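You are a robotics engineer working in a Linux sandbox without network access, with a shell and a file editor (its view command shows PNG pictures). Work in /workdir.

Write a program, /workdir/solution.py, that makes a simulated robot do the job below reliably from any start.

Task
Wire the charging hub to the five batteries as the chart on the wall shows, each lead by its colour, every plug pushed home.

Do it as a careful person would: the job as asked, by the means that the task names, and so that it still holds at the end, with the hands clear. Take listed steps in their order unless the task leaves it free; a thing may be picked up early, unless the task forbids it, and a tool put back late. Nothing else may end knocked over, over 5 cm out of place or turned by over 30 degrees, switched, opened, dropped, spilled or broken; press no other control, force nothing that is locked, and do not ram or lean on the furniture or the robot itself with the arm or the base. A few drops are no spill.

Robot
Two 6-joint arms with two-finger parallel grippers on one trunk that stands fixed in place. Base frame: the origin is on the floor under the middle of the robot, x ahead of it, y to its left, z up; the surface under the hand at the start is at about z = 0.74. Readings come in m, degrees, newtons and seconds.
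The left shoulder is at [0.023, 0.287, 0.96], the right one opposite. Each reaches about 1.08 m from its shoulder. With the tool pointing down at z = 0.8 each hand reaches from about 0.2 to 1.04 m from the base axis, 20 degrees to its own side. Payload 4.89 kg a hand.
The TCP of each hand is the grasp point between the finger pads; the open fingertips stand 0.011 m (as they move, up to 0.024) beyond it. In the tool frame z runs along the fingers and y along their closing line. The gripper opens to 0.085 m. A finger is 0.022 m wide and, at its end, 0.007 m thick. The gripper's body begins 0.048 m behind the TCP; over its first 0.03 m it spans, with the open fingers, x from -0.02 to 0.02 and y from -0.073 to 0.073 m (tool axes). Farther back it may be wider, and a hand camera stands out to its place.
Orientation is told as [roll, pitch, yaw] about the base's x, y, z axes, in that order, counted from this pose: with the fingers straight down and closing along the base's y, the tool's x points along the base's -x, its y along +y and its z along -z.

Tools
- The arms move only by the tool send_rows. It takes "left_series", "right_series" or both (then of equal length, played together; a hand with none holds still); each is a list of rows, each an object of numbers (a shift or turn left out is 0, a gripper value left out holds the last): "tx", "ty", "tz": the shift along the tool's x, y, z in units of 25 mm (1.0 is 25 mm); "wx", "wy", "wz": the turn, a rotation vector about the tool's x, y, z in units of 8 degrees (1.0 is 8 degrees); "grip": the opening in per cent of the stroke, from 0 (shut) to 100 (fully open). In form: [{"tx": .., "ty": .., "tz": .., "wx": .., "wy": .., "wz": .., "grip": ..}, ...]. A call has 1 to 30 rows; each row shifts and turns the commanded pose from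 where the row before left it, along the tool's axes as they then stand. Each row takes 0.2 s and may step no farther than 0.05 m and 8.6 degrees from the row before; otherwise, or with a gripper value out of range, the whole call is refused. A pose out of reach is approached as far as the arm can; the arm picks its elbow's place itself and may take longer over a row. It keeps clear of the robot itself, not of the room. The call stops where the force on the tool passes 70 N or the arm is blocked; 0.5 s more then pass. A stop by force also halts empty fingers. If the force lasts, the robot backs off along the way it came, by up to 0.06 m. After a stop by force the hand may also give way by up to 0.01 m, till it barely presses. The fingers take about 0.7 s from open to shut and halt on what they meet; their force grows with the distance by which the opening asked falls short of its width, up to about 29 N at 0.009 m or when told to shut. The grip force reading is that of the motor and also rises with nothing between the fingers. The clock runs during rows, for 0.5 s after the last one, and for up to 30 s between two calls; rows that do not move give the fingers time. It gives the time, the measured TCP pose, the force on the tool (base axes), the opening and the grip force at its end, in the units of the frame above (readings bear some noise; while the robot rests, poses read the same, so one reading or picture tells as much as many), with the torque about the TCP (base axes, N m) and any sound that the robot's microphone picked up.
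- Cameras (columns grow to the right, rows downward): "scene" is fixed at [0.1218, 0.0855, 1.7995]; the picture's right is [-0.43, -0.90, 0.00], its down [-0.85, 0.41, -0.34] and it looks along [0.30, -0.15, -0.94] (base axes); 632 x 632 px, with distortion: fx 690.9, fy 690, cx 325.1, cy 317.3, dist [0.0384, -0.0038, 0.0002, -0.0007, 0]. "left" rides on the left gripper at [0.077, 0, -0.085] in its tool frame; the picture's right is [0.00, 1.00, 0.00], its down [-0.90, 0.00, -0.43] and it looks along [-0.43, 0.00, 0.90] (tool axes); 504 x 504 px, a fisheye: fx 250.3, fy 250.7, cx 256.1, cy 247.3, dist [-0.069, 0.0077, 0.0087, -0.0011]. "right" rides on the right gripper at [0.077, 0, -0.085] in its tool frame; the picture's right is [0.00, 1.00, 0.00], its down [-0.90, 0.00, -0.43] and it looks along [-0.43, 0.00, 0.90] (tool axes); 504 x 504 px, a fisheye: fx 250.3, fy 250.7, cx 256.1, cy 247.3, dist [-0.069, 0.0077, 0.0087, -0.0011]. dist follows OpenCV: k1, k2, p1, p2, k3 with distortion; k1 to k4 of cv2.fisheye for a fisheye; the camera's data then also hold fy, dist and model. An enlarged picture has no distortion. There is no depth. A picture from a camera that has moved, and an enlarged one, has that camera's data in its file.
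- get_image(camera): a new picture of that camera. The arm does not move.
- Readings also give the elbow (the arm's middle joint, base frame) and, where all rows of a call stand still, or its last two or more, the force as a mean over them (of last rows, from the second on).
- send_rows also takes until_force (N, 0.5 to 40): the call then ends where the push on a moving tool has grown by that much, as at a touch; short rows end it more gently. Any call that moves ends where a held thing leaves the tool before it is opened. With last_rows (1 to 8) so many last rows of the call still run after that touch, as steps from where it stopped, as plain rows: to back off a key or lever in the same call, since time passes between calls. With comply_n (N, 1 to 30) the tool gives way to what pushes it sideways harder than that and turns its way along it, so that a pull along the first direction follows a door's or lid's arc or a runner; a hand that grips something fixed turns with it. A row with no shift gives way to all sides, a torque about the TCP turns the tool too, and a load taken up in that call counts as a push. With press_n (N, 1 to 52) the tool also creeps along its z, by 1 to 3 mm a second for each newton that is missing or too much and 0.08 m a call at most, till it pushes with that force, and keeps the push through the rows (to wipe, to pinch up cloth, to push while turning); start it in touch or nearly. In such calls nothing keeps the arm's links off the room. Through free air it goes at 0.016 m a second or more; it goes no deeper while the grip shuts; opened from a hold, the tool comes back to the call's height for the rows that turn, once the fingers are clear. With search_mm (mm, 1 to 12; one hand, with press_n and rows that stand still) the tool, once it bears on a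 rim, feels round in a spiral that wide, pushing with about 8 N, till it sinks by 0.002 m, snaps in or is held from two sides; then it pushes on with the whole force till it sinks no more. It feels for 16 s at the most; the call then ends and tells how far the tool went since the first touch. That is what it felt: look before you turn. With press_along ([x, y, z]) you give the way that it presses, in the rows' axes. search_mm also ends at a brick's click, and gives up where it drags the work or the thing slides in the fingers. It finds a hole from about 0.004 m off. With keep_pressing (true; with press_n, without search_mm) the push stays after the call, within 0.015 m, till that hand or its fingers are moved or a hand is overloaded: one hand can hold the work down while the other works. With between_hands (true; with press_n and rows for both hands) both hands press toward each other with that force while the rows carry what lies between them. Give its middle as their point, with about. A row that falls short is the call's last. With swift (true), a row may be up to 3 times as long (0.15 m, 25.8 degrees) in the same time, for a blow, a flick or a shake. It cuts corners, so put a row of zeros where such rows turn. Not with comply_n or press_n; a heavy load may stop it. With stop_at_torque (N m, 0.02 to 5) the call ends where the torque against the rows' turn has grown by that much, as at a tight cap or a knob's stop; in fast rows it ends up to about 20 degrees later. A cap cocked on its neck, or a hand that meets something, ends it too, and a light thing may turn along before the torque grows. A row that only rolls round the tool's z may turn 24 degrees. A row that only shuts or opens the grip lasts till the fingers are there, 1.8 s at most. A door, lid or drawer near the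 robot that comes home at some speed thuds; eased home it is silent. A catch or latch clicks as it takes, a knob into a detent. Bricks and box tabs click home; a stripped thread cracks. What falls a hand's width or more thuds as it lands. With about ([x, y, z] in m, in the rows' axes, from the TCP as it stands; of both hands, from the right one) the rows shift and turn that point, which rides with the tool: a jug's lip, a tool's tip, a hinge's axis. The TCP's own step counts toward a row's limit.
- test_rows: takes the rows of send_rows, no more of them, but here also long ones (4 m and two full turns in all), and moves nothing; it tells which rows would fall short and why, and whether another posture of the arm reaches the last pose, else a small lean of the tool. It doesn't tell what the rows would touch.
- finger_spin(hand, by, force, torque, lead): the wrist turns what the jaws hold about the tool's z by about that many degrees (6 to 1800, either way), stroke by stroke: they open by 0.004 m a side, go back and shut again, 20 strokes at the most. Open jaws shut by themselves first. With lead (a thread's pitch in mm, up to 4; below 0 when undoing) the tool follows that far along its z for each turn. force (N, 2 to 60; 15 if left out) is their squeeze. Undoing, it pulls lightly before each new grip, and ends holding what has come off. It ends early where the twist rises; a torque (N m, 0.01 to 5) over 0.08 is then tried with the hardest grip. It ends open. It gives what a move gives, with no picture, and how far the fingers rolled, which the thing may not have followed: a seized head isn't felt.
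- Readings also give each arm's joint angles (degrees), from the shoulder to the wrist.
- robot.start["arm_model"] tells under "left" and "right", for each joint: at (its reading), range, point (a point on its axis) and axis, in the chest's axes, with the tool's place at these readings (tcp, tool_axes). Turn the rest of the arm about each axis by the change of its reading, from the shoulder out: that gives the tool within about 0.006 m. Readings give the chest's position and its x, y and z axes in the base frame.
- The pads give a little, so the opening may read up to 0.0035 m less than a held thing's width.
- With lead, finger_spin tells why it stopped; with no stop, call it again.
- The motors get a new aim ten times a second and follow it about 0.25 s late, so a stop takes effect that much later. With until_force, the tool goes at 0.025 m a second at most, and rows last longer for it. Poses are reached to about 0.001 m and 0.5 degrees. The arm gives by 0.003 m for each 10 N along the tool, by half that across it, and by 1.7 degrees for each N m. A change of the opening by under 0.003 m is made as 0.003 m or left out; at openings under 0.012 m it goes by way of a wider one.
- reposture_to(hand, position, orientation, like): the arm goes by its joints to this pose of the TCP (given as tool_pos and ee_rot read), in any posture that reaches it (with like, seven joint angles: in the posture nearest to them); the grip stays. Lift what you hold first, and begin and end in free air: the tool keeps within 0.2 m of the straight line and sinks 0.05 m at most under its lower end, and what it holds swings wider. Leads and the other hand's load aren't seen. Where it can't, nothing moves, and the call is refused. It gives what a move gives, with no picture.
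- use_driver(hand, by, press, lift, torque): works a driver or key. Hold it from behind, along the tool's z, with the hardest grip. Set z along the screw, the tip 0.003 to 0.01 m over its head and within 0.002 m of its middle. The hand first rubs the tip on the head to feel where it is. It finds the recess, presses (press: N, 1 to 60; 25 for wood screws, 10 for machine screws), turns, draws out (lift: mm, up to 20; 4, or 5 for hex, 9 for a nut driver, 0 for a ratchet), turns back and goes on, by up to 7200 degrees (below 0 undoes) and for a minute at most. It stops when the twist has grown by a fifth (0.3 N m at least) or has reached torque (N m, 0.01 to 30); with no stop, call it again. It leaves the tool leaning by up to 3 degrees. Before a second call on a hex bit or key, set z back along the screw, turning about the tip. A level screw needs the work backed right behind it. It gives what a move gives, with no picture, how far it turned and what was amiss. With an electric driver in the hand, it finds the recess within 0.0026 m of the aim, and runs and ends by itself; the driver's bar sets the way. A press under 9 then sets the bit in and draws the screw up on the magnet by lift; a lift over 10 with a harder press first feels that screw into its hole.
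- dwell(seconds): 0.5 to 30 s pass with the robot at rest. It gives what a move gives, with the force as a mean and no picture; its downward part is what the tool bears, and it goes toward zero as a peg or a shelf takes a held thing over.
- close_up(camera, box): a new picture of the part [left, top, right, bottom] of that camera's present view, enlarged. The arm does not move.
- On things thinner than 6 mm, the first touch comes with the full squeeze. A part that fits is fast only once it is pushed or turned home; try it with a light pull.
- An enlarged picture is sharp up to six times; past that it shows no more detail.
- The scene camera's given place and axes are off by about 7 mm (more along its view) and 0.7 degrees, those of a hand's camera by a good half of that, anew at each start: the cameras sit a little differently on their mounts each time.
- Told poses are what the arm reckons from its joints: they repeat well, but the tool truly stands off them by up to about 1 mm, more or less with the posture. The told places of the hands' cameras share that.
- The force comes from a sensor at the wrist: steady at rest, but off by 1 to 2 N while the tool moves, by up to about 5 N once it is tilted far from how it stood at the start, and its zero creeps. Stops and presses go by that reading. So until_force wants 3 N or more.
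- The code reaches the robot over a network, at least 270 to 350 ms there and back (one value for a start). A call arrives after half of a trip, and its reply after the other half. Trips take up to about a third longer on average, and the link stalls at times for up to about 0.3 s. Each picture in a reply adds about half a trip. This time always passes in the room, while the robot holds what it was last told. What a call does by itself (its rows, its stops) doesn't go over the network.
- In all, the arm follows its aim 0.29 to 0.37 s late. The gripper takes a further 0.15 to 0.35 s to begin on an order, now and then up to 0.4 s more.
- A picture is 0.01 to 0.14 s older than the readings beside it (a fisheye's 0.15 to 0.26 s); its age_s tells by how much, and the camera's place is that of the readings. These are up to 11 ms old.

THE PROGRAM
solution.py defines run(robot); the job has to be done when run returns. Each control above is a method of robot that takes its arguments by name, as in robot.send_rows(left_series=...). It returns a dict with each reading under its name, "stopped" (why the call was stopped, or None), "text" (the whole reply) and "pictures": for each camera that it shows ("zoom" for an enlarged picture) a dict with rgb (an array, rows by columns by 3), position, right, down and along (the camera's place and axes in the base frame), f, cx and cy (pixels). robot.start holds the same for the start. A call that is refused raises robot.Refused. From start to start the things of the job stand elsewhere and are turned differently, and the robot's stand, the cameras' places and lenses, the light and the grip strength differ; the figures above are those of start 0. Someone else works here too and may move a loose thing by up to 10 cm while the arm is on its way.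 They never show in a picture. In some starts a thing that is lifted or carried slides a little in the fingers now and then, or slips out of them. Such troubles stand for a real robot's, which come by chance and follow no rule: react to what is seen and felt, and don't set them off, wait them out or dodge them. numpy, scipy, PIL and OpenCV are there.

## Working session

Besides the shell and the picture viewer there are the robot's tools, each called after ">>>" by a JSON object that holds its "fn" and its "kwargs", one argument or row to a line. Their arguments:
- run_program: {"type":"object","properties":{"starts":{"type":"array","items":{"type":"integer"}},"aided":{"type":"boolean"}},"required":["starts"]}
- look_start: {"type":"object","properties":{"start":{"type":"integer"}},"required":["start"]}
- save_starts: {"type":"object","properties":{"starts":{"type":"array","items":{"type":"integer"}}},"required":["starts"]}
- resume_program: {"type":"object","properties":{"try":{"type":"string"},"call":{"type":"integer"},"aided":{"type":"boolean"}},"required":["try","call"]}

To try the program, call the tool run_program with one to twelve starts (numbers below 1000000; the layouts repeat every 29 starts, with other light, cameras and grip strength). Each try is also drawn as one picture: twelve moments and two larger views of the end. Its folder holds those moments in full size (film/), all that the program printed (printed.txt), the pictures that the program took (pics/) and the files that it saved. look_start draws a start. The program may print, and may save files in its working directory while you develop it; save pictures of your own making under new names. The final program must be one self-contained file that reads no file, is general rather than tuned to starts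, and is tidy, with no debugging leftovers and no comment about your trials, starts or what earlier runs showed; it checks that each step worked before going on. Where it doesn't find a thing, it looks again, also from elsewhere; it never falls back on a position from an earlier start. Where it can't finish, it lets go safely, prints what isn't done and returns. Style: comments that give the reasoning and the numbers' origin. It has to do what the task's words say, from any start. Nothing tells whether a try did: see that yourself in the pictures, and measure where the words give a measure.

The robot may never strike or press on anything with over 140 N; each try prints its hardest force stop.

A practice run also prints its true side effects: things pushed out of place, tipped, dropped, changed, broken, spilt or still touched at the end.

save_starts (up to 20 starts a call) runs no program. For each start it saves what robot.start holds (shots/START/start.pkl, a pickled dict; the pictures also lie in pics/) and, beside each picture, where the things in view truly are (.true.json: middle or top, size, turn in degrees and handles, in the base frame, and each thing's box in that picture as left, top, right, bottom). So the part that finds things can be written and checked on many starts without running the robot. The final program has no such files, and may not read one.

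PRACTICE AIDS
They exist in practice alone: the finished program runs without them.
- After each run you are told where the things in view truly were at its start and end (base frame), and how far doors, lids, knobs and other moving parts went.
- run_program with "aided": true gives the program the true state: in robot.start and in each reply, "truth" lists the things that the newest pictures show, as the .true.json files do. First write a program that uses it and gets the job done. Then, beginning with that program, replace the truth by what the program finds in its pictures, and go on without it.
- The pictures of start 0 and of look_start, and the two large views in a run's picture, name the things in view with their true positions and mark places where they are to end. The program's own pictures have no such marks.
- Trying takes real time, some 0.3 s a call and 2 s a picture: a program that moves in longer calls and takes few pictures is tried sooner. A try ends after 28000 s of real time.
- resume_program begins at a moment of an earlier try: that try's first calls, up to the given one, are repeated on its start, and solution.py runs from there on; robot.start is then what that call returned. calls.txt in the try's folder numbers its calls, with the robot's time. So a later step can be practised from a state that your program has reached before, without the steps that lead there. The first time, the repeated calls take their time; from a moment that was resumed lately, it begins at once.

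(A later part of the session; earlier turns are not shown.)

```bash
cd /workdir && cat dev/src/p4_job.py | tail -n +421
```

```text
        end = pose.shifted(side * 0.026 * turned(heading)[:, 1])
        if self.clearance(end, opening) > 0.002:
            arm.move(pose, end, step=0.006)

    def drag_out(self, plug):
        """Draw a plug that lies too near the ports outward under the fingertips.

        The pads grip its top better than the bench grips its underside.  Turned
        this way the hand is narrow enough to come within 20 mm of the ports.
        """
        opening, distance = 0.006, self.distance_to_face(plug)
        if distance > NEAR_FACE:
            return False
        for along in (0.0, -0.008, 0.008):
            point = plug.middle + along * plug.axes[:, 0] + min(0.003, distance - 0.0205) * X
            pose = standing_on(self.bench + BODY_THICKNESS, point, (0, 0, 0), opening)
            arm = self.arms[WIDE if point[1] > self.middle[1] else SMALL]
            if self.clearance(pose, opening) > 0.002 and self.go_over(arm, pose, opening):
                if -0.0025 < self.touch_down(arm, pose) < 0.006:
                    # 2.5 mm more press with about 8 N; some of the way is lost by slip.
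                    pressed = arm.command.shifted(-0.0025 * Z)
                    arm.move(pressed, pressed.shifted(-1.15 * (0.072 - distance) * X), step=0.004)
                arm.move(self.raised(arm.command))
                return True
        return False

    def tow_routes(self, plug, opening):
        """(arm, where to grip the cord, where to take it), nearest to the plug first."""
        foreign, places = self.top.foreign(plug.colour), self.free_places(plug)
        for cord in self.top.trace_cord(plug)[2::2]:
            if not cord.shows or self.top.cut_out(foreign, cord.point, cord.heading, (0.03, 0.038)).any():
                continue
            arm = self.arms[WIDE if cord.point[1] > self.middle[1] else SMALL]
            yaw = (cord.heading + 100) % 180 - 100      # a cord can be gripped either way round
            for pose in islice(self.fitting_poses(arm, cord.point, [yaw], [(0, 0), (6, 0), (-6, 0)], opening), 1):
                for place in places:
                    way = place - plug.middle
                    turn = (np.degrees(np.arctan2(-way[1], -way[0])) - cord.heading + 180) % 360 - 180
                    if abs(turn) > 65 or np.linalg.norm(way) < 0.035:
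                        continue
                    # The plug trails behind the fingers, so they go on past its new place.
                    beyond = place + np.linalg.norm(cord.point - plug.middle) * unit(way)
                    end = standing_on(self.bench + 0.008, beyond, (yaw + turn, 0, 0), opening)
                    if beyond[0] < self.middle[0] - 0.05 and arm.has_room(end) and self.clearance(end, opening) > 0.005:
                        yield arm, pose, end
                        break

    def tow(self, plug):
        """Pull a plug to a free place by its cord."""
        opening = 0.018
        for arm, pose, end in islice(self.tow_routes(plug, opening), 6):
            self.make_room(arm, end)
            path = pose.shifted(0.02 * Z), end.shifted(0.015 * Z), end
            if arm.can_reach(self.raised(pose), *path) and self.go_over(arm, pose, opening):
                if self.touch_down(arm, self.onto_cord(arm, pose, plug.colour)) < 0.002:
                    arm.close()
                    if arm.opening < 2 * CORD_RADIUS + 0.001 and arm.move(path[0]):
                        arm.move(*path[1:], until_force=6)      # not so hard as to unplug its other end
                self.let_go(arm, opening)
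                return True
        return False

    def onto_cord(self, arm, pose, colour):
        """The pose, shifted sideways to where a look from above shows the cord."""
        point = np.append(pose.point(FINGERTIP * Z)[:2], self.bench + CORD_RADIUS)
        top = TopView([arm.zoom(point, 0.04)], point, (0.08, 0.08), 0.001)
        across = top.cut_out(top.strength[colour], point, pose.angles[0], (0.016, 0.04)).mean(1)
        score, (right, _) = best_match(cv2.blur(across[None], (3, 1)))
        shifted = pose.shifted(-right * top.resolution * turned(pose.angles[0])[:, 1])
        return shifted if score > 0.3 and self.clearance(shifted, arm.opening) > 0.002 else pose

    # Plugging in

    def plug_in(self, arm, held):
        """Push a held plug home in its port and let go; false if it stays in the hand."""
        kind, seated = held.kind, self.seated(held.key)
        port, (ahead, left, _) = seated.front, seated.axes.T

        def pose_at(tip):
            return holding(held, tip - kind.blade * ahead, seated.heading)

        def tip_miss():
            return held.carried(ORIGIN, arm.pose).tip - port

        # From here the camera sees plug and port in one picture, so that its own
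        # errors drop out.  A leaning hand must hold the plug lower for that.
        if not self.carry(arm, held, pose_at(port - 0.012 * ahead - 0.00015 * abs(held.pitch) * Z)):
            return False
        held, view = self.measure_hold(arm, held, HELD)
        seen_port = find_port(view, kind, port, 0.004, margin=0.001)
        port = port if seen_port is None else (port + seen_port) / 2
        # A port takes a blade that is about 1 mm off, so these aims cover twice that.
        for number, (aside, up) in enumerate(((0, 0), (0, 0), (0, -1.4), (0, 1.4), (1, 0), (-1, 0))):
            if number:
                # Touching the face above the port tells the camera how far away the plug is.
                arm.move(pose_at(port - 0.006 * ahead + 0.005 * Z))
                arm.shift(0.014 * ahead, step=0.0012, until_force=TOUCH)
                held, _ = self.measure_hold(arm, held, SLID, lambda plug: (plug.tip - port) @ ahead / 0.0004)
                arm.shift(-0.005 * ahead)
            if not (held and arm.holds and self.clearance(pose_at(port + kind.blade * ahead), kind.width) > 0.0005):
                return False
            aim = 0.001 * (aside * left + up * Z)
            arm.move(pose_at(port + aim - 0.006 * ahead))
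            arm.shift(aim - 0.003 * ahead - tip_miss())     # the arm misses by up to 1 mm
            if self.push_home(arm, kind, ahead, lambda: tip_miss() @ ahead):
                self.let_go(arm, kind.width + 2 * GRIP_PLAY)
                self.plugged.add(held.key)
                return True
        return False

    @staticmethod
    def measure_hold(arm, held, spread, contact=None):
        """How the plug sits in the fingers now, for it may have slid; and the picture."""
        guess = held.carried(ORIGIN, arm.pose)
        view = arm.zoom(guess.ahead(-0.012), 0.032)
        seen, share = Outline(view, guess).fit(guess, spread, contact)
        return seen.carried(arm.pose, ORIGIN) if share > 0.4 else None, view

    @staticmethod
    def push_home(arm, kind, ahead, depth):
        """Push the plug in; true if it is fast, else it is drawn out again.

        Only if a light push gets the blade into the port follows a firm one,
        just over the 30 N that a plug may need.  A plug that snaps is home; if
        none is heard, it must be deep enough and stand a light pull.
        """
        arm.shift((kind.blade + 0.006 - depth()) * ahead, step=0.0012, until_force=12)
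        if depth() > 0.001 and not arm.heard_snap:
            arm.shift(0.016 * ahead, step=0.0012, until_force=31)
        snapped = arm.heard_snap
        arm.relax()
        if snapped:
            return True
        deep = depth() > kind.blade - 0.0015
        pull = {"step": 0.0015, "until_force": 6} if deep else {}
        return not arm.shift(-(depth() + 0.006) * ahead, **pull) and deep and arm.holds

    def plug_in_again(self, plug):
        """Take a plug out that sits short in its port, and push it in anew."""
        arm, opening = self.arms[plug.kind], plug.kind.width + 2 * GRIP_PLAY
        pose = standing_on(plug.middle[2] - BODY_THICKNESS / 2, plug.ahead(-GRIP_PLACE),
                           (plug.heading, 0, 0), opening)
        self.withdraw()
        if not self.go_over(arm, pose, opening):
            return
        if self.touch_down(arm, pose, beyond=0.0) < 0.003:
            arm.close()
            if abs(arm.opening - plug.kind.width) < 0.0015:
                held = gripped(plug, arm.pose)
                arm.shift(-0.015 * plug.axes[:, 0], step=0.003)
                self.plugged.discard(plug.key)
                if not self.plug_in(arm, held):
                    self.put_down(arm, held, plug.moved(-0.07 * X))
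                return
        self.let_go(arm, opening)

    # The whole

    def work_on(self, plug):
        """One step for this plug: plug it in, or make it easier to take."""
        self.tries[plug.key] += 1
        if self.misses[plug.key] >= 2:
            ways = self.drag_out, self.tow
            if any(way(plug) for way in (ways if self.tries[plug.key] % 3 else ways[::-1])):
                self.misses[plug.key] = 0
                return
        grip = self.pick_up(plug)
        if grip is None:
            self.misses[plug.key] += 1
            return
        self.misses[plug.key] = 0
        arm, held = grip
        if arm.held_width < BODY_THICKNESS + 0.0015 or not self.plug_in(arm, held):
            self.put_down(arm, held, plug)

    def wire(self):
        self.find_ports()
        self.learn_colours()
        self.find_chart()
        for _ in range(MAX_STEPS):
            if len(self.plugged) == len(self.chart):
                short = self.inspect()
                if len(self.home) == len(self.chart):
                    return
                if short:
                    self.plug_in_again(short[0])
                    continue
            loose = self.survey() or self.survey(back=0.02, out=0.02, height=0.32) or self.hidden_plugs()
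            if loose:
                self.work_on(max(loose, key=lambda plug: self.urgency(plug, loose)))
            elif len(self.plugged) < len(self.chart):
                break
        self.inspect()
        raise GiveUp("some plugs could not be found, gripped or pushed home")

    def stand_clear(self):
        """End with open hands, well above everything."""
        for arm in self.arms.values():
            if arm.held_width is not None:
                self.let_go(arm, arm.opening + 2 * GRIP_PLAY)
        if self.middle is not None:
            self.withdraw()


def run(robot):
    job = Job(robot)
    try:
        job.wire()
    except (GiveUp, robot.Refused) as reason:
        print(f"Stopped early: {reason}.")
        for colour, kind in ((colour, kind) for colour in COLOURS for kind in KINDS):
            if (colour, kind) not in job.home:
                print(f"Not done: the {colour} lead's {kind.name} plug is not known to be home.")
    job.stand_clear()
```

```bash
cd /workdir && cat dev/src/p3_plugs.py; cat dev/src/p2_station.py
```

```text
# --- Plugs -------------------------------------------------------------------
@dataclass(frozen=True, eq=False)
class Plug:
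    """A plug's pose: the middle of its body's front, and axes ahead, left, up."""
    colour: str
    kind: Kind
    front: np.ndarray
    axes: np.ndarray

    @property
    def key(self):
        return self.colour, self.kind

    @property
    def heading(self):
        return np.degrees(np.arctan2(self.axes[1, 0], self.axes[0, 0]))

    @property
    def pitch(self):
        return np.degrees(np.arcsin(self.axes[2, 0]))

    @property
    def lies_flat(self):
        return abs(self.axes[2, 2]) > np.cos(np.radians(15))

    @property
    def middle(self):
        return self.ahead(-BODY_LENGTH / 2)

    @property
    def tip(self):
        return self.ahead(self.kind.blade)

    @property
    def tail(self):
        return self.ahead(-BODY_LENGTH - SLEEVE_LENGTH)

    def ahead(self, distance):
        return self.front + distance * self.axes[:, 0]

    def solids(self):
        return [self.front + points @ self.axes.T for points in plug_solids(self.kind)]

    def lowest(self):
        return min(self.solids()[0][:, 2].min(), self.tip[2] - BLADE_THICKNESS / 2)

    def moved(self, shift, turn=(0.0, 0.0, 0.0)):
        """Shifted along its own axes and turned about its middle."""
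        axes = self.axes @ Rotation.from_rotvec(turn, degrees=True).as_matrix()
        front = self.middle + self.axes @ shift + BODY_LENGTH / 2 * axes[:, 0]
        return replace(self, front=front, axes=axes)

    def carried(self, start, end):
        """This plug after a ride with the tool from one pose to another."""
        turn = end.axes @ start.axes.T
        return replace(self, front=end.position + turn @ (self.front - start.position),
                       axes=turn @ self.axes)


@lru_cache(maxsize=None)
def plug_solids(kind):
    """Points on a plug's convex parts: rounded body, sleeve, start of the cord."""
    signs = np.array([(i, j, k) for i in (-1, 1) for j in (-1, 1) for k in (-1, 1)])
    arc = np.array([unit(np.array(v, float)) for v in np.ndindex(3, 3, 3) if max(v) == 2])
    core = np.array([BODY_LENGTH, kind.width, BODY_THICKNESS]) / 2 - BODY_ROUNDING
    body = (signs[:, None] * (core + BODY_ROUNDING * arc)).reshape(-1, 3) - BODY_LENGTH / 2 * X
    phase = np.linspace(0, 2 * np.pi, 16, endpoint=False)[:, None]
    ring = np.cos(phase) * Y + np.sin(phase) * Z
    tail = BODY_LENGTH + SLEEVE_LENGTH
    sleeve = np.vstack([SLEEVE_RADII[0] * ring - BODY_LENGTH * X, SLEEVE_RADII[1] * ring - tail * X])
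    cord = np.vstack([CORD_RADIUS * ring - tail * X, CORD_RADIUS * ring - (tail + 0.02) * X])
    return body, sleeve, cord


# A place on a cord: how far it is from the plug, and which way the plug lies.
CordPlace = namedtuple("CordPlace", "length point heading shows")


class TopView:
    """The lead colours on a level plane, seen from above with +x upward.

    Of two views, the first gives the left half and the second the right half.
    """

    def __init__(self, views, centre, size, resolution):
        self.views, self.centre, self.resolution = views, np.array(centre, float), resolution
        halves = [colour_strengths(view.rectify(self.centre, -Y, -X, size, resolution), view.bench_chroma)
                  for view in views]
        rows, columns = halves[0]["red"].shape
        self.middle = (np.array([columns, rows]) - 1) / 2
        self.strength = {
            colour: np.hstack([halves[0][colour][:, :columns // 2],
                               halves[-1][colour][:, columns // 2:]]).clip(0, 1)
            for colour in COLOURS}

    def points(self, pixels):
        offset = (np.asarray(pixels) - self.middle) * self.resolution
        return self.centre - offset[..., :1] * Y - offset[..., 1:] * X

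    def pixels(self, points):
        return self.middle - (np.asarray(points) - self.centre)[..., 1::-1] / self.resolution

    def sample(self, picture, points):
        pixels = self.pixels(points).astype(np.float32)
        return cv2.remap(picture, pixels.reshape(1, -1, 2), None, cv2.INTER_LINEAR).reshape(pixels.shape[:-1])

    def shows_at(self, point):
        """Where a point above the plane comes to lie in this picture."""
        return self.views[0 if point[1] > self.centre[1] else -1].onto_plane(point, Z, self.centre[2])

    def cut_out(self, picture, centre, heading, size):
        """A part of the picture, turned so that the heading points to the right."""
        half = np.round(np.array(size) / self.resolution / 2).astype(int)
        sin, cos = np.sin(np.radians(heading)), np.cos(np.radians(heading))
        turn = np.array([[-sin, cos], [-cos, -sin]])
        warp = np.column_stack([turn, self.pixels(centre) - turn @ half])
        return cv2.warpAffine(picture, warp, tuple(2 * half + 1),
                              flags=cv2.INTER_LINEAR | cv2.WARP_INVERSE_MAP)

    def foreign(self, colour):
        """Where the leads of the other colours are."""
        others = [strength for name, strength in self.strength.items() if name != colour]
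        return (np.max(others, axis=0) > 0.4).astype(np.float32)

    def crowding(self, plug):
        """What lies where the fingers must go: (blocked, cord at left, cord at right).

        Fingers can stand on a cord beside the plug, but neither on one that
        crosses the plug nor on another plug, which is anything over 9 mm wide.
        """
        size, half_width = (0.05, 0.066), plug.kind.width / 2
        foreign = self.cut_out(self.foreign(plug.colour), self.shows_at(plug.ahead(-GRIP_PLACE)),
                               plug.heading, size)
        thick = cv2.morphologyEx(foreign, cv2.MORPH_OPEN, np.ones((int(0.0095 / self.resolution),) * 2))
        a, b = plane_grid(size, self.resolution)
        beside = abs(a) < PAD_HALF_WIDTH + 0.002
        over = beside & (abs(b) < half_width - 0.0015)
        under_fingers = beside & (abs(b) < half_width + GRIP_PLAY + PAD_THICKNESS + 0.001)
        blocked = foreign[over].mean() > 0.05 or thick[under_fingers].mean() > 0.01
        return blocked, *(foreign[under_fingers & (side * b < 0)].mean() > 0.025 for side in (1, -1))

    def trace_cord(self, plug):
        """Follow the cord from a plug in steps of 6 mm for as long as it shows."""
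        point, heading, places = self.shows_at(plug.tail), plug.heading, []
        turns, reach = np.arange(-32, 33, 4), np.arange(0.003, 0.02, 0.002)[:, None, None]
        for length in np.arange(0.006, CORD_LENGTH, 0.006):
            angles = np.radians(heading + turns)
            ways = -np.column_stack([np.cos(angles), np.sin(angles), 0 * angles])
            seen = self.sample(self.strength[plug.colour], point + reach * ways)
            best = np.argmax(seen.mean(0) - abs(turns) / 400)   # straight on where it is hidden
            point, heading = point + 0.006 * ways[best], heading + turns[best]
            places.append(CordPlace(length, point, heading, seen[:3, best].min() > 0.16))
            if len(places) > 8 and not any(place.shows for place in places[-9:]):
                break
        while places and not places[-1].shows:
            places.pop()
        return places

    def covers(self, plug):
        """{colour: how near to the plug that lead lies on top of this one}."""
        places = [(0.0, plug.ahead(-back)) for back in np.arange(0.002, 0.04, 0.002)]
        places += [(place.length, place.point + forth * turned(place.heading)[:, 0])
                   for place in self.trace_cord(plug) if not place.shows for forth in (-0.001, 0.001, 0.003)]
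        lengths, points = map(np.array, zip(*places))
        on_top = {colour: self.sample(strength, points) > 0.35
                  for colour, strength in self.strength.items() if colour != plug.colour}
        return {colour: lengths[seen].min() for colour, seen in on_top.items() if seen.any()}

    def plugs(self, colour):
        """The plugs of this colour, the most plug-like first.

        A disc of 11 mm nearly fits into a plug's body but not into a cord, so
        only the places that fill half of it need the full pattern.
        """
        a, b = plane_grid((0.011, 0.011), self.resolution)
        disc = (np.hypot(a, b) <= 0.0055).astype(np.float32)
        filled = cv2.filter2D(self.strength[colour], -1, disc / disc.sum())
        found = []
        while len(found) < 4 and filled.max() > 0.5:
            peak = cv2.minMaxLoc(filled)[3]
            found.append(self.match_plug(colour, self.points(peak)))
            for place in (peak, self.pixels(found[-1][1].ahead(-0.02))):
                cv2.circle(filled, np.round(place).astype(int), int(0.026 / self.resolution), 0, -1)
        return [plug for score, plug in sorted(found, key=lambda item: -item[0]) if score > 0.72]

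    def match_plug(self, colour, near):
        """Score and pose of the best fit of body, sleeve and start of cord.

        The pattern's width suits both kinds, which are told apart later.
        """
        width, half = 0.014, BODY_LENGTH / 2
        a, b = plane_grid((0.064, 0.032), self.resolution)
        half_width = np.select([a > half, a > -half, a > -half - SLEEVE_LENGTH],
                               [-1.0, width / 2, np.mean(SLEEVE_RADII)], CORD_RADIUS)
        pattern = ((half_width - abs(b)) / self.resolution + 0.5).clip(0, 1).astype(np.float32)
        pattern = cv2.GaussianBlur(pattern, (0, 0), 0.0012 / self.resolution)

        def fit(heading):
            part = self.cut_out(self.strength[colour], near, heading, (0.092, 0.044))
            return *best_match(cv2.matchTemplate(part, pattern, cv2.TM_CCOEFF_NORMED)), heading

        rough = max(map(fit, range(-180, 180, 15)), key=lambda item: item[0])[2]
        score, place, heading = max(map(fit, range(rough - 9, rough + 10, 3)), key=lambda item: item[0])
        axes = turned(heading)
        front = near + axes @ [place[0] * self.resolution + half, -place[1] * self.resolution, 0]
        across = self.cut_out(self.strength[colour], front - half * axes[:, 0], heading, (0.016, 0.03))
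        seen_width = (across.mean(1) > across.max() / 2).sum() * self.resolution
        return score, Plug(colour, WIDE if seen_width > WIDE.width - 0.001 else SMALL, front, axes)


def outside_distance(pixels, cloud):
    """How far the pixels lie outside the convex outline of a cloud of pixels."""
    hull = cloud[cv2.convexHull(cloud.astype(np.float32), returnPoints=False).ravel()]
    edges = np.roll(hull, -1, axis=0) - hull
    normals = edges[:, ::-1] * (1, -1) / np.maximum(np.linalg.norm(edges, axis=1), 1e-9)[:, None]
    return (pixels @ normals.T - (hull * normals).sum(1)).max(1)


# How far a plug may be from its guessed pose (ahead, left, up, roll, pitch, yaw),
# and by how much blur and shade may make its outline fatter or thinner.
LYING = np.array([0.004, 0.004, 0.0005, 1.0, 3.0, 5.0, 0.0002])
TUMBLED = np.array([0.008, 0.006, 0.008, 25.0, 12.0, 10.0, 0.0001])
HELD = np.array([0.004, 0.001, 0.001, 8.0, 5.0, 1.0, 0.0004])
SLID = np.array([0.004, 0.001, 0.004, 8.0, 5.0, 1.0, 0.0004])
IN_PORT = np.array([0.002, 0.002, 0.001, 2.0, 3.0, 6.0, 0.0001])


class Outline:
    """The edge of a plug's colour in an enlarged picture, to fit its shape to."""

    def __init__(self, view, guess):
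        self.view = view
        strength = colour_strengths(view.rgb, view.bench_chroma)[guess.colour]
        strength = cv2.GaussianBlur(strength, (0, 0), 1.0)
        inside = np.zeros(strength.shape, np.uint8)
        cv2.fillConvexPoly(inside, self.hull(guess).round().astype(np.int32), 1)
        level = np.percentile(strength[inside > 0], 75) if inside.any() else 0.0
        contours, _ = cv2.findContours((strength > level / 2).astype(np.uint8),
                                       cv2.RETR_EXTERNAL, cv2.CHAIN_APPROX_NONE)
        edge = np.vstack(contours)[::3, 0].astype(float) if level > 0.4 else np.zeros((0, 2))
        self.edge = edge[np.all((edge > 1) & (edge < np.array(strength.shape[::-1]) - 2), axis=1)]

    def hull(self, plug):
        return cv2.convexHull(self.view.project(plug.solids()[0]).astype(np.float32))

    def distances(self, plug, fatness, pixels):
        """How far the pixels lie outside the plug, and the part that is nearest."""
        parts = [outside_distance(pixels, self.view.project(solid)) for solid in plug.solids()]
        return np.min(parts, axis=0) * self.view.pixel_size(plug.middle) + fatness, np.argmin(parts, axis=0)

    def fit(self, guess, spread, contact=None):
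        """The plug that fits best, and the share of its outline that is borne out.

        One picture tells the distance poorly.  contact helps with that: given a
        plug, it tells how many tolerances that is off what it is known to touch.
        """
        def placed(values):
            steps = values * spread
            return guess.moved(steps[:3], steps[3:6]), steps[6]

        def misfit(values, pixels, tolerance):
            plug, fatness = placed(values)
            errors = np.arctan(self.distances(plug, fatness, pixels)[0] / tolerance) * tolerance
            # Neighbouring pixels err alike: they count as 40 readings good to 0.2 mm.
            return np.concatenate([errors / 0.0002 * np.sqrt(40 / len(pixels)), values,
                                   [contact(plug)] if contact else []])

        values = np.zeros(7)
        for tolerance in (min(0.003, spread[0]), 0.0008, 0.0003):
            distance, part = self.distances(*placed(values), self.edge)
            pixels = self.edge[(abs(distance) < 2.5 * tolerance) & (part < 2)]  # the cord may bend
            if len(pixels) < 20:
                return guess, 0.0
            values = least_squares(misfit, values, args=(pixels, tolerance), method="lm",
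                                   xtol=1e-3, ftol=1e-3, max_nfev=120).x
        plug, fatness = placed(values)
        distance, part = self.distances(plug, fatness, self.edge)
        borne_out = 3 * np.sum((abs(distance) < 0.0005) & (part == 0))  # every third pixel is kept
        return plug, borne_out / cv2.arcLength(self.hull(plug), True)


def fit_loose_plug(view, rough, kinds, bench):
    """A loose plug's kind and pose, or None.

    Mostly it lies flat.  But its cord is springy and may turn it on its side or
    hold its tail up; then it still touches the bench somewhere.
    """
    def resting(kind, roll, pitch):
        plug = replace(rough, kind=kind).moved(np.zeros(3), (0, -pitch, 0)).moved(np.zeros(3), (roll, 0, 0))
        seen_at = view.onto_plane(plug.middle, Z, plug.middle[2] + bench - plug.lowest())
        return replace(plug, front=plug.front + seen_at - plug.middle)

    def best(fits):
        return max(fits, key=lambda fit: fit[1])

    outline = Outline(view, rough)
    plug, share = best(outline.fit(resting(kind, 0, 0), LYING) for kind in kinds)
    if share < 0.8:
        other, other_share = best(
            outline.fit(resting(kind, roll, pitch), TUMBLED, lambda plug: (plug.lowest() - bench) / 0.001)
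            for kind in kinds for roll, pitch in ((90, 0), (0, -15), (50, -15), (-50, -15)))
        if other_share > share + 0.08:      # more freedom always fits a little better
            plug, share = other, other_share
    return plug if share > 0.45 else None
# --- Hub, batteries and chart ------------------------------------------------
def spot_station(view, kind):
    """The middle port's rough place, from the station's outline seen from above.

    Hub and batteries are both colder in colour than the bench; the hub is also
    darker, the batteries are lighter, with dark gaps between them.
    """
    length, depth, height = kind.box
    centre, resolution = np.array([0.55, 0.0, BENCH_GUESS + height]), 0.002
    top = view.rectify(centre, -Y, -X, (1.3, 0.5), resolution).astype(np.float32) + 4
    a, b = plane_grid((length + 0.04, depth + 0.04), resolution)
    inside = (abs(a) < length / 2) & (abs(b) < depth / 2)
    cells = abs((a + kind.pitch / 2) % kind.pitch - kind.pitch / 2) < depth / 2
    shade = np.where(inside, np.where(cells & (kind is SMALL), 0.5, -1.0), 0.0)
    pairs = ((np.log(top.mean(2)), shade), (np.log(top[..., 0] / top[..., 2]), -1.0 * inside))
    score, (right, down) = best_match(sum(
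        cv2.matchTemplate(picture, cv2.GaussianBlur(pattern.astype(np.float32), (0, 0), 1.5),
                          cv2.TM_CCOEFF_NORMED) for picture, pattern in pairs) / 2)
    if score < 0.45:
        return None
    return (centre - (right * Y + down * X) * resolution
            - depth / 2 * X + (PORT_HEIGHT - height) * Z)


def port_scores(view, kind, centre, reach, resolution, margin=0.003):
    """How well a port fits at each place of the face within reach of a point."""
    size = np.array(kind.frame) + 2 * margin
    a, b = plane_grid(size, resolution)
    pattern = np.full(a.shape, kind.shades[0], np.float32)
    for (width, height), shade in zip((kind.frame, kind.hole), kind.shades[1:]):
        cover = (((width / 2 - abs(a)) / resolution + 0.5).clip(0, 1)
                 * ((height / 2 - abs(b)) / resolution + 0.5).clip(0, 1))
        pattern += (cover * (shade - pattern)).astype(np.float32)
    blur = max(0.7 * view.pixel_size(centre), 0.00025) / resolution
    pattern = cv2.GaussianBlur(pattern, (0, 0), blur, sigmaY=1.4 * blur)
    face = view.rectify(centre, -Y, -Z, size + 2 * np.array(reach), resolution)
    return cv2.matchTemplate(face.astype(np.float32).mean(2), pattern, cv2.TM_CCOEFF_NORMED)


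def find_port(view, kind, guess, reach, margin=0.003):
    """The port's middle on the plane of the guess, or None."""
    resolution = max(0.6 * view.pixel_size(guess), 0.0001)
    score, place = best_match(port_scores(view, kind, guess, (reach, reach), resolution, margin))
    if score < 0.7 or max(abs(place)) * resolution > reach - 0.0003:
        return None
    return guess - (place[0] * Y + place[1] * Z) * resolution


def row_of_ports(kind, middle, yaw=0.0):
    """The five ports from left to right."""
    return middle + np.arange(2, -3, -1)[:, None] * kind.pitch * turned(yaw)[:, 1]


def find_port_row(view, kind, guess):
    """The middle port's place where five ports fit at once, or None.

    The guess may be more than a pitch off.  If it is off in depth as well, the
    row looks too long or too short on its plane, so several scales are tried.
    """
    resolution = 0.0004
    scores = port_scores(view, kind, guess, (2 * kind.pitch + 0.09, 0.025), resolution)
    scores = cv2.dilate(scores, np.ones((5, 7), np.uint8))
    best_score, middle = 0.55, None
    for scale in np.linspace(0.88, 1.12, 25):
        pitch = round(scale * kind.pitch / resolution)
        span = scores.shape[1] - 4 * pitch
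        score, (right, down) = best_match(
            np.min([scores[:, i * pitch:i * pitch + span] for i in range(5)], axis=0))
        if score > best_score:
            seen = guess - (right * Y + down * Z) * resolution
            best_score, middle = score, view.origin + (seen - view.origin) / scale
    return middle


def adjust_ports(views, kind, middle):
    """Ports and the camera's mount error that agree best with all views, or None."""
    guess = np.concatenate([np.zeros(6), middle, [0.0]])    # mount error, middle port, yaw
    sightings = []

    def misfit(values):
        ports = row_of_ports(kind, values[6:9], values[9])
        parts = [values[:3] / 0.004, values[3:6] / 0.007]   # the mount's stated error
        for view, numbers, pixels in sightings:
            error = View(view.picture, values[:6]).project(ports[numbers]) - pixels
            parts.append(error.ravel() * view.pixel_size(middle) / 0.00015)
        return np.concatenate(parts)

    for reach in (0.014, 0.003):    # the second pass looks where the first one points
        sightings.clear()
        for view in views:
            view = View(view.picture, guess[:6])
            found = {number: find_port(view, kind, port, reach)
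                     for number, port in enumerate(row_of_ports(kind, guess[6:9], guess[9]))}
            numbers = [number for number, port in found.items() if port is not None]
            if numbers:
                sightings.append((view, numbers, view.project([found[n] for n in numbers])))
        if len(sightings) < 4 or len({n for _, numbers, _ in sightings for n in numbers}) < 5:
            return None
        fit = least_squares(misfit, guess, x_scale=[0.001] * 9 + [0.1], loss="soft_l1")
        guess = fit.x
    if np.percentile(abs(fit.fun), 75) > 4:     # 0.6 mm
        return None
    return row_of_ports(kind, guess[6:9], guess[9]), guess[:6]


def read_chart(view, centre):
    """{(colour, kind): port number} as drawn on the wall; empty if it isn't clear.

    Each colour's line ends in a plug symbol under a hub port at the top and in
    one over a battery at the bottom.  Both rows run from left to right, as the
    labels on hub and batteries do, so a symbol's rank in its row is its port.
    """
    resolution = 0.001
    wall = view.rectify(centre, -Y, -Z, (0.6, 0.26), resolution)
    ends = {kind: {} for kind in KINDS}
    for colour, strength in colour_strengths(wall, view.bench_chroma).items():
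        # The symbols are 14 mm and more across; this removes lines and specks.
        solid = cv2.morphologyEx((strength > 0.6).astype(np.uint8), cv2.MORPH_OPEN,
                                 np.ones((10, 10), np.uint8))
        _, _, boxes, middles = cv2.connectedComponentsWithStats(solid)
        symbols = sorted((tuple(m[::-1]) for m, box in zip(middles[1:], boxes[1:])
                          if box[cv2.CC_STAT_AREA] < 900))
        if len(symbols) < 2:
            return {}
        ends[WIDE][colour], ends[SMALL][colour] = symbols[0], symbols[-1]
    chart = {}
    for kind, symbols in ends.items():
        order = sorted(symbols, key=lambda colour: symbols[colour][1])
        heights, places = np.array([symbols[colour] for colour in order]).T
        gaps = np.diff(places)
        if np.ptp(heights) > 0.3 * gaps.mean() or np.ptp(gaps) > 0.3 * gaps.mean():
            return {}       # not five evenly spaced symbols on one line
        chart.update({(colour, kind): number for number, colour in enumerate(order)})
    return chart
```

```bash
cd /workdir && cat dev/dbg0.py dev/dbg.py dev/off.py dev/brief.sh; cat dev/e9.py dev/explib.py; ls runs; nproc
```

```text
# ======================= DEBUG (development only) =======================
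import pickle as _pk, time as _time
np.set_printoptions(precision=4,suppress=True,linewidth=220)
_N=[0]; _T0=_time.time(); _TRUTH={}
def keep(tag,view,**kw):
    _N[0]+=1; name=f'v{_N[0]:03d}_{tag}'
    _pk.dump(dict(picture=view.picture,truth=dict(_TRUTH),**kw),open(name+'.pkl','wb'))
    cv2.imwrite(name+'.jpg',view.rgb[...,::-1]); return name
class Spy:
    def __init__(s,robot): s.r=robot; s.start=robot.start; s.Refused=robot.Refused; s.n=0; s.t=0; s.last=None
    def __getattr__(s,name):
        f=getattr(s.r,name)
        def g(**kw):
            r=f(**kw); s.n+=1; s.t=r.get('t',s.t); s.last=r
            if r.get('truth') is not None and name in('get_image','close_up'):
                _TRUTH.clear(); _TRUTH.update({t['name']:t for t in r['truth']})
            if r.get('stopped') and 'changed by as much' not in r['stopped']: print(f'   [call {s.n} t {s.t}] STOPPED',r['stopped'])
            h=[l for l in r.get('text','').split('\n') if l.startswith('heard')]
            if h: print(f'   [call {s.n} t {s.t}]',h)
            return r
        return g

import sys as _sys
def _fmt(v):
    if isinstance(v,Plug): return f'<{v.colour} {v.kind.name} {np.round(v.middle*1000,1)} a{np.round(angles_of(v.axes),1)}>'
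    if isinstance(v,Pose): return f'<{np.round(v.position*1000,1)} {np.round(v.angles,1)}>'
    if isinstance(v,Arm): return v.name
    if isinstance(v,Kind): return v.name
    if isinstance(v,(View,TopView)): return '_'
    if isinstance(v,(tuple,list)): return '('+', '.join(map(_fmt,v))+')'
    if isinstance(v,(float,np.floating)): return f'{v:.4f}'
    return str(v)
_D=[0]; _J=[None]
def _say(*a): print(f'{_J[0].robot.n:4d} {_J[0].robot.t:6.1f} '+'  '*_D[0]+' '.join(map(_fmt,a)),flush=True)
def _trace(cls,name,before=True,extra=None):
    f=getattr(cls,name)
    def g(self,*a,**k):
        if before: _say(name,*a)
        _D[0]+=1
        try: r=f(self,*a,**k)
        finally: _D[0]-=1
        _say(name,'->',r,*(extra(self,a,r) if extra else ())); return r
    setattr(cls,name,g)
def _true(p):
    t=_TRUTH.get(f'{p.colour} {p.kind.name} plug')
    if not t: return ()
    return ('err',np.round(((p.tip+p.tail)/2-t['centre'])*1000,1),'true yaw',(t['yaw']+270)%360-180,'tilt',t['tilt'],t['foot_top_z'])
_zoom,_look=Arm.zoom,Arm.look
def _z(self,p,r):
    v=_zoom(self,p,r); v.name=keep(_sys._getframe(1).f_code.co_name.strip('<>'),v,err=self.mount_error,chroma=self.bench_chroma,pose=(self.pose.position,self.pose.angles),point=p,bench=_J[0].bench); return v
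def _l(self):
    v=_look(self); j=_J[0]; v.name=keep('look_'+self.name,v,err=self.mount_error,chroma=self.bench_chroma,ports={k.name:p for k,p in j.ports.items()},home=[(c,k.name) for c,k in j.plugged],chart={(c,k.name):n for (c,k),n in j.chart.items()}); return v
Arm.zoom,Arm.look=_z,_l
def _draw(view,p,guess,**kw):
    im=view.rgb.copy()
    for q in p.solids()[:2]: cv2.polylines(im,[cv2.convexHull((view.project(q)*16).astype(np.int32))],True,(255,255,255),1,cv2.LINE_AA,4)
    cv2.imwrite(view.name+'.jpg',im[...,::-1])
    d=_pk.load(open(view.name+'.pkl','rb')); d['guess']=(guess.colour,guess.kind.name,guess.front,guess.axes); d.update(kw); _pk.dump(d,open(view.name+'.pkl','wb'))
_fit=Outline.fit; _best=[0]
def _f(self,guess,spread,contact=None):
    p,s=_fit(self,guess,spread,contact)
    if spread is LYING or spread is TUMBLED: p.__dict__['share']=s
    else:
        _say('fit',self.view.name,p,round(s,2),'moved',np.round((p.front-guess.front)@guess.axes*1000,1),*_true(p)); _draw(self.view,p,guess)
    return p,s
Outline.fit=_f
_fl=fit_loose_plug
def fit_loose_plug(view,rough,kinds,bench):
    p=_fl(view,rough,kinds,bench)
    if p: _say('loose',view.name,p,round(p.__dict__.get('share',0),2),*_true(p))
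    else: _say('loose NONE',view.name,rough)
    _draw(view,p or rough,rough,kinds=[k.name for k in kinds]); return p
_fp=find_port
def find_port(view,kind,guess,reach,margin=0.003):
    r=_fp(view,kind,guess,reach,margin)
    if margin<0.003: _say('port',None if r is None else np.round((r-guess)*1000,2))
    return r
_mv=Arm.move
def _m(self,*path,**k):
    r=_mv(self,*path,**k); fr=_sys._getframe(1)
    if fr.f_code.co_name in('shift','relax'): fr=fr.f_back
    who=fr.f_code.co_name
    if who=='close': _say('close ->',self.opening,_J[0].robot.last.get(self.name+'_grip_force'),'z',round((self.pose.position[2]-FINGERTIP-_J[0].bench)*1000,1))
    elif who in('push_home','plug_in'):
        L=(fr if who=='plug_in' else fr.f_back).f_locals
        if L['held']: _say(' ',k.get('until_force',''),r,'tip',np.round((L['held'].carried(ORIGIN,self.pose).tip-L['port'])*1000,1),np.round(self.pose.angles,1),'F',self.force,self.opening)
    elif not r and 'until_force' not in k: _say('MOVE FAILED',who,self,self.pose,path[-1],self.force)
    elif not r and who in('carry','tow'): _say('FORCE STOP',who,self,self.pose,path[-1],self.force)
    return r
Arm.move=_m
_cr=Arm.can_reach
def _c(self,*p):
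    r=_cr(self,*p)
    if not r: _say('NO REACH',self,p[-1],[v[:150] for k,v in _J[0].robot.last.items() if 'fall short' in k])
    return r
Arm.can_reach=_c
for _n in('work_on','put_down','drag_out','tow','plug_in','inspect','tip_over','plug_in_again','hidden_plugs'): _trace(Job,_n)
_trace(Job,'touch_down',False,lambda s,a,r:(a[0],a[1]))
_trace(Job,'find_ports',False,lambda s,a,r:([p[[0,4]].ravel() for p in s.ports.values()],[x.mount_error for x in s.arms.values()]))
_trace(Job,'find_chart',False,lambda s,a,r:(''.join(f'{c[0]}{k.labels[n]} ' for (c,k),n in sorted(s.chart.items())),))
_sv=Job.survey
def _s(self,**k):
    r=_sv(self,**k)
    _say('survey',f'v{_N[0]:03d} real {_time.time()-_T0:.0f}',' '.join(f'{p.colour[0]}{p.kind.name[0].upper()}({(p.middle[0]-self.middle[0])*1000:.0f},{p.middle[1]*1000:.0f},{p.heading:.0f})' for p in r),'' if len(r)+len(self.plugged)==10 else 'MISSING')
    return r
Job.survey=_s
_run=run
def run(robot):
    robot=Spy(robot); init=Job.__init__
    def i(self,r): init(self,r); _J[0]=self
    Job.__init__=i
    import io,contextlib
    log=open('log.txt','w'); real=_sys.stdout
    try:
        with contextlib.redirect_stdout(log): _run(robot)
    finally:
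        log.close(); T=open('log.txt').read(); j=_J[0]
        print('home',len(j.home),'steps',sum(j.tries.values()),'drags',T.count('drag_out <'),'tows',T.count('tow <'),'putdowns',T.count('put_down ->'),'tips',T.count('tip_over ->'),'snaps',T.count('heard: snap'),'pops',T.count('heard: pop'),'failedmoves',T.count('MOVE FAILED'),'real',round(_time.time()-_T0))
        for l in T.split('\n'):
            if l.startswith('Not done') or l.startswith('Stopped') or 'STOPPED' in l: print(l[:170])
import glob,pickle,time,sys
for f in sorted(glob.glob('/workdir/dev/src/p*.py')): exec(open(f).read())
np.set_printoptions(precision=4,suppress=True,linewidth=220)
KN={k.name:k for k in KINDS}
def L(f): return pickle.load(open(f,'rb'))
def draw(view,plug,im=None,col=(255,255,255)):
    im=view.rgb.copy() if im is None else im
    for s in plug.solids()[:2]:
        cv2.polylines(im,[cv2.convexHull((view.project(s)*16).astype(np.int32))],True,col,1,cv2.LINE_AA,4)
    return im
def sheet(ims,cols,out,S=None):
    if S: ims=[cv2.resize(i,(S,int(S*i.shape[0]/i.shape[1])),interpolation=cv2.INTER_AREA) for i in ims]
    ims=list(ims)
    while len(ims)%cols: ims.append(ims[0]*0)
    cv2.imwrite(out,np.vstack([np.hstack(ims[i:i+cols]) for i in range(0,len(ims),cols)])[...,::-1])

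def V(d): return View(d['picture'],d['err'],d['chroma'])
def roll(p): return np.degrees(np.arctan2(p.axes[2,1],p.axes[2,2]))

import types
def offline_job(run,n):
    """Job as it stood at the survey whose right-hand picture is number n."""
    dl,dr=L(glob.glob(f'/workdir/runs/{run}/v{n-1:03d}_look_left.pkl')[0]),L(glob.glob(f'/workdir/runs/{run}/v{n:03d}_look_right.pkl')[0])
    j=Job(types.SimpleNamespace(start=L('/workdir/shots/0/start.pkl')))
    j.ports={KN[k]:p for k,p in dl['ports'].items()}; j.middle=np.mean([p[2] for p in j.ports.values()],axis=0); j.bench=j.middle[2]-PORT_HEIGHT
    j.chart={(c,KN[k]):n for (c,k),n in dl['chart'].items()}; j.plugged={(c,KN[k]) for c,k in dl['home']}
    j.withdraw=lambda **k:None; j.check_port=lambda key:None
    for arm,d in zip(j.arms.values(),(dl,dr)): arm.look=(lambda d=d:V(d))
    return j,j.survey()
def top_image(j):
    t=j.top; size=(1.26,0.4); h=[v.rectify(t.centre,-Y,-X,size,t.resolution) for v in t.views]; c=h[0].shape[1]//2
    return np.ascontiguousarray(np.hstack([h[0][:,:c],h[1][:,c:]]))
def dot(j,im,p,col=(255,255,255),r=1): cv2.circle(im,tuple(np.round(j.top.pixels(p)).astype(int)),r,col,-1)
#!/bin/bash
# brief.sh run : the log without the routine lines
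grep -vE " tip \[|  port |heard: snap|work_on ->|put_down ->|moved \[" /workdir/runs/$1/log.txt | sed -E 's/ +/ /g; s/0000//g; s/true yaw/ty/; s/\[ /[/g' | cut -c1-${2:-170}

def run(robot):
    robot=Spy(robot); j=Job(robot); arm=j.arms[SMALL]
    def drag(name,way,lean=0,press=0.0025,opening=0.003,parts=1,yaw=0,**kw):
        t=_TRUTH[name]; c=np.array(t['centre']); h=(t['yaw']+270)%360-180
        c=c+0.002*turned(h)[:,0]; c[0]=min(c[0],0.4405-0.0205)
        pose=Pose(c,(yaw,0,lean))
        corner=pose.point([np.sign(lean)*PAD_HALF_WIDTH,0,FINGERTIP])
        pose=pose.shifted(np.append(c[:2],0.749)-corner)
        w=np.array([*way,0]); ok=arm.can_reach(j.raised(pose),pose,pose.shifted(w))
        print('DRAG',name,way,'heading',h,'lean',lean,'press',press,kw,'reach',ok)
        if not ok: return
        arm.move(j.raised(arm.command),j.raised(pose),opening=opening)
        arm.move(pose.shifted(0.016*Z)); arm.shift(-0.02*Z,step=0.0018,until_force=4)
        print('   touch',arm.pose.position-pose.position)
        if press: arm.shift(-press*Z); print('   F',arm.force)
        for i in range(parts):
            ok=arm.shift(w/parts,step=0.004,**kw); print('   ',ok,arm.pose.position-pose.position,'F',arm.force)
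            if not ok: break
        fresh(); t2=_TRUTH[name]; print('   moved',np.array(t2['centre'])-t['centre'],'heading',(t2['yaw']+270)%360-180,t2['tilt'],t2['foot_top_z'])
    def fresh(): 
        arm.move(j.raised(arm.command),Pose((0.38,-0.36,0.95))); robot.get_image(camera='right')
    fresh()
    drag('green small plug',(-0.04,0.04),lean=-20,parts=3)
    drag('blue small plug',(0.05,0.06),lean=-30,parts=3)
    drag('yellow small plug',(-0.05,0.07),parts=1,until_force=20)
    drag('red small plug',(-0.05,-0.05),parts=1,until_force=20)
    drag('orange small plug',(0.03,0.0),lean=-20,parts=8)
    drag('blue small plug',(-0.03,-0.06),lean=-30,parts=1,press=0.001,until_force=20)
    drag('yellow small plug',(-0.03,0.0),parts=8)
    drag('green small plug',(0.04,0.0),lean=-20,parts=1,press=0.0,press_n=3)
import numpy as np, cv2, pickle, time
from scipy.spatial.transform import Rotation as Rot
np.set_printoptions(precision=4,suppress=True,linewidth=200)
R0=np.diag([-1.,1,-1])
def rpy(r,p,y): return Rot.from_euler('xyz',[r,p,y],degrees=True).as_matrix()@R0
class X:
    def __init__(s,robot):
        s.r=robot; s.last=robot.start; s.n=0
    def pose(s,h):
        return np.array(s.last[h+'_tool_pos']), rpy(*s.last[h+'_ee_rot'])
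    def rows(s,p0,Ra,p1,Rb,step=0.04,ang=7.5,grip=None,n=None):
        rv=Rot.from_matrix(Ra.T@Rb).as_rotvec()
        if n is None: n=max(1,int(np.ceil(max(np.linalg.norm(p1-p0)/step,np.degrees(np.linalg.norm(rv))/ang))))
        out=[];R=Ra
        for i in range(n):
            t=R.T@(p1-p0)/n/0.025; w=np.degrees(rv)/n/8
            row=dict(tx=t[0],ty=t[1],tz=t[2],wx=w[0],wy=w[1],wz=w[2])
            row={k:float(v) for k,v in row.items()}
            if grip is not None: row['grip']=float(grip)
            out.append(row); R=R@Rot.from_rotvec(rv/n).as_matrix()
        return out
    def go(s,h,p,R=None,grip=None,step=0.04,n=None,**kw):
        p0,Ra=s.pose(h)
        if R is None: R=Ra
        rows=s.rows(p0,Ra,np.array(p,float),R,grip=grip,step=step,n=n)
        for i in range(0,len(rows),30):
            t0=time.time()
            s.last=s.r.send_rows(**{h+'_series':rows[i:i+30]},**kw)
        s.show(h,f'go {np.array(p)} real {time.time()-t0:.1f}')
        return s.last
    def show(s,h,tag=''):
        L=s.last
        print(tag,'t',L['t'],L[h+'_tool_pos'],L[h+'_ee_rot'],'F',L[h+'_contact_force'],'M',L[h+'_moment'],'w',L[h+'_gripper_width'],L[h+'_grip_force'],L['stopped'],list(L.get('pictures',{})))
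    def save(s,name,pic):
        pickle.dump(dict(pic=pic,state={k:v for k,v in s.last.items() if k not in('pictures',)}),open(name+'.pkl','wb'))
        cv2.imwrite(name+'.png',pic['rgb'][...,::-1])
    def img(s,cam,name):
        r=s.r.get_image(camera=cam); s.save(name,r['pictures'][cam]); return r['pictures'][cam]
    def zoom(s,cam,box,name):
        r=s.r.close_up(camera=cam,box=[int(b) for b in box]); p=r['pictures']['zoom']; s.save(name,p); return p
def proj(c,P):
    P=np.atleast_2d(P)-c['position']
    q=np.stack([P@c['right'],P@c['down'],P@c['along']],-1)
    x=q[:,:2]/q[:,2:]; r=np.linalg.norm(x,axis=1); m=c.get('model'); d=c.get('dist')
    if m=='fisheye':
        rr=np.linalg.norm(q[:,:2],axis=1); th=np.arctan2(rr,q[:,2])
        td=th*(1+d[0]*th**2+d[1]*th**4+d[2]*th**6+d[3]*th**8); x=q[:,:2]*(td/np.maximum(rr,1e-12))[:,None]
    elif m=='radial':
        r2=r*r; k=1+d[0]*r2+d[1]*r2**2+d[4]*r2**3; a,b=x[:,0],x[:,1]
        x=np.stack([a*k+2*d[2]*a*b+d[3]*(r2+2*a*a), b*k+d[2]*(r2+2*b*b)+2*d[3]*a*b],-1)
    return x*[c['f'],c.get('fy',c['f'])]+[c['cx'],c['cy']]
def ray(c,uv):
    x=(np.atleast_2d(np.array(uv,float))-[c['cx'],c['cy']])/[c['f'],c.get('fy',c['f'])]
    m=c.get('model'); d=c.get('dist')
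    if m=='fisheye':
        td=np.linalg.norm(x,axis=1); th=td.copy()
        for _ in range(10): th=td/(1+d[0]*th**2+d[1]*th**4+d[2]*th**6+d[3]*th**8)
        q=np.column_stack([x/np.maximum(td,1e-12)[:,None]*np.sin(th)[:,None],np.cos(th)])
    elif m=='radial':
        q=cv2.undistortPoints(x.reshape(-1,1,2),np.eye(3),np.array(d)).reshape(-1,2); q=np.column_stack([q,np.ones(len(q))])
    else: q=np.column_stack([x,np.ones(len(x))])
    v=q@np.array([c['right'],c['down'],c['along']]); return v/np.linalg.norm(v,axis=1)[:,None]
def hit(c,uv,n,d):
    v=ray(c,uv); n=np.array(n,float); t=(d-c['position']@n)/(v@n); return c['position']+v*t[:,None]
def ortho(c,o,ex,ey,w,h,res):
    # picture of the plane o+a*ex+b*ey, a in +-w/2 (columns), b in +-h/2 (rows)
    a=(np.arange(int(w/res))-(int(w/res)-1)/2)*res; b=(np.arange(int(h/res))-(int(h/res)-1)/2)*res
    P=np.array(o)+a[None,:,None]*np.array(ex)+b[:,None,None]*np.array(ey)
    uv=proj(c,P.reshape(-1,3)).reshape(len(b),len(a),2).astype(np.float32)
    return cv2.remap(c['rgb'],uv[...,0],uv[...,1],cv2.INTER_CUBIC)
def ld(f): return pickle.load(open(f,'rb'))['pic']
def zoomat(x,h,P,half,name):
    p,R=x.pose(h); c=dict(position=p+R@[0.077,0,-0.085],right=R@[0,1,0],down=R@[-0.9028,0,-0.43],along=R@[-0.43,0,0.9028],f=250.3,fy=250.7,cx=256.1,cy=247.3,dist=[-0.069, 0.0077, 0.0087, -0.0011],model='fisheye')
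    u=proj(c,P)[0]; u=np.clip(u,half,504-half)
    return x.zoom(h,[u[0]-half,u[1]-half,u[0]+half,u[1]+half],name)
def dw(x,h,t=0.5):
    x.last=x.r.dwell(seconds=t); x.show(h,'dwell')
def grip(x,h,g):
    x.last=x.r.send_rows(**{h+'_series':[dict(grip=g)]}); x.show(h,f'grip {g}')
CAL0={'left':np.r_[np.array([4.7497,0.158,-5.4939])/1000,np.radians([0.0161,0.0233,-0.0529])],'right':np.r_[np.array([-0.8214,0.3965,-3.07])/1000,np.radians([-0.2015,0.4768,-0.1963])]}
def fix(c,e):
    A=np.array([c['right'],c['down'],c['along']]); c=dict(c); c['position']=c['position']+A.T@e[:3]
    c['right'],c['down'],c['along']=Rot.from_rotvec(e[3:6]).as_matrix().T@A; return c
def grid(im,res,step=0.01):
    im=np.ascontiguousarray(im); h,w=im.shape[:2]; n=step/res
    for i in range(-40,41):
        x=int(round((w-1)/2+i*n)); y=int(round((h-1)/2+i*n))
        if 0<=x<w: cv2.line(im,(x,0),(x,8 if i%5 else 20),(255,255,0),1); cv2.line(im,(x,h//2-3),(x,h//2+3),(255,255,0),1)
        if 0<=y<h: cv2.line(im,(0,y),(8 if i%5 else 20,y),(255,255,0),1); cv2.line(im,(w//2-3,y),(w//2+3,y),(255,255,0),1)
    return im
003_start0
004_start0
005_start0
006_start0
007_start0
008_start0
009_start13
009_start3
009_start4
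009_start5
010_start0
010_start1
011_start0
011_start6
012_start0
012_start6
013_start23
013_start27
013_start3
013_start8
014_start27
015_start27
016_start27
017_start27
018_start27
2
```

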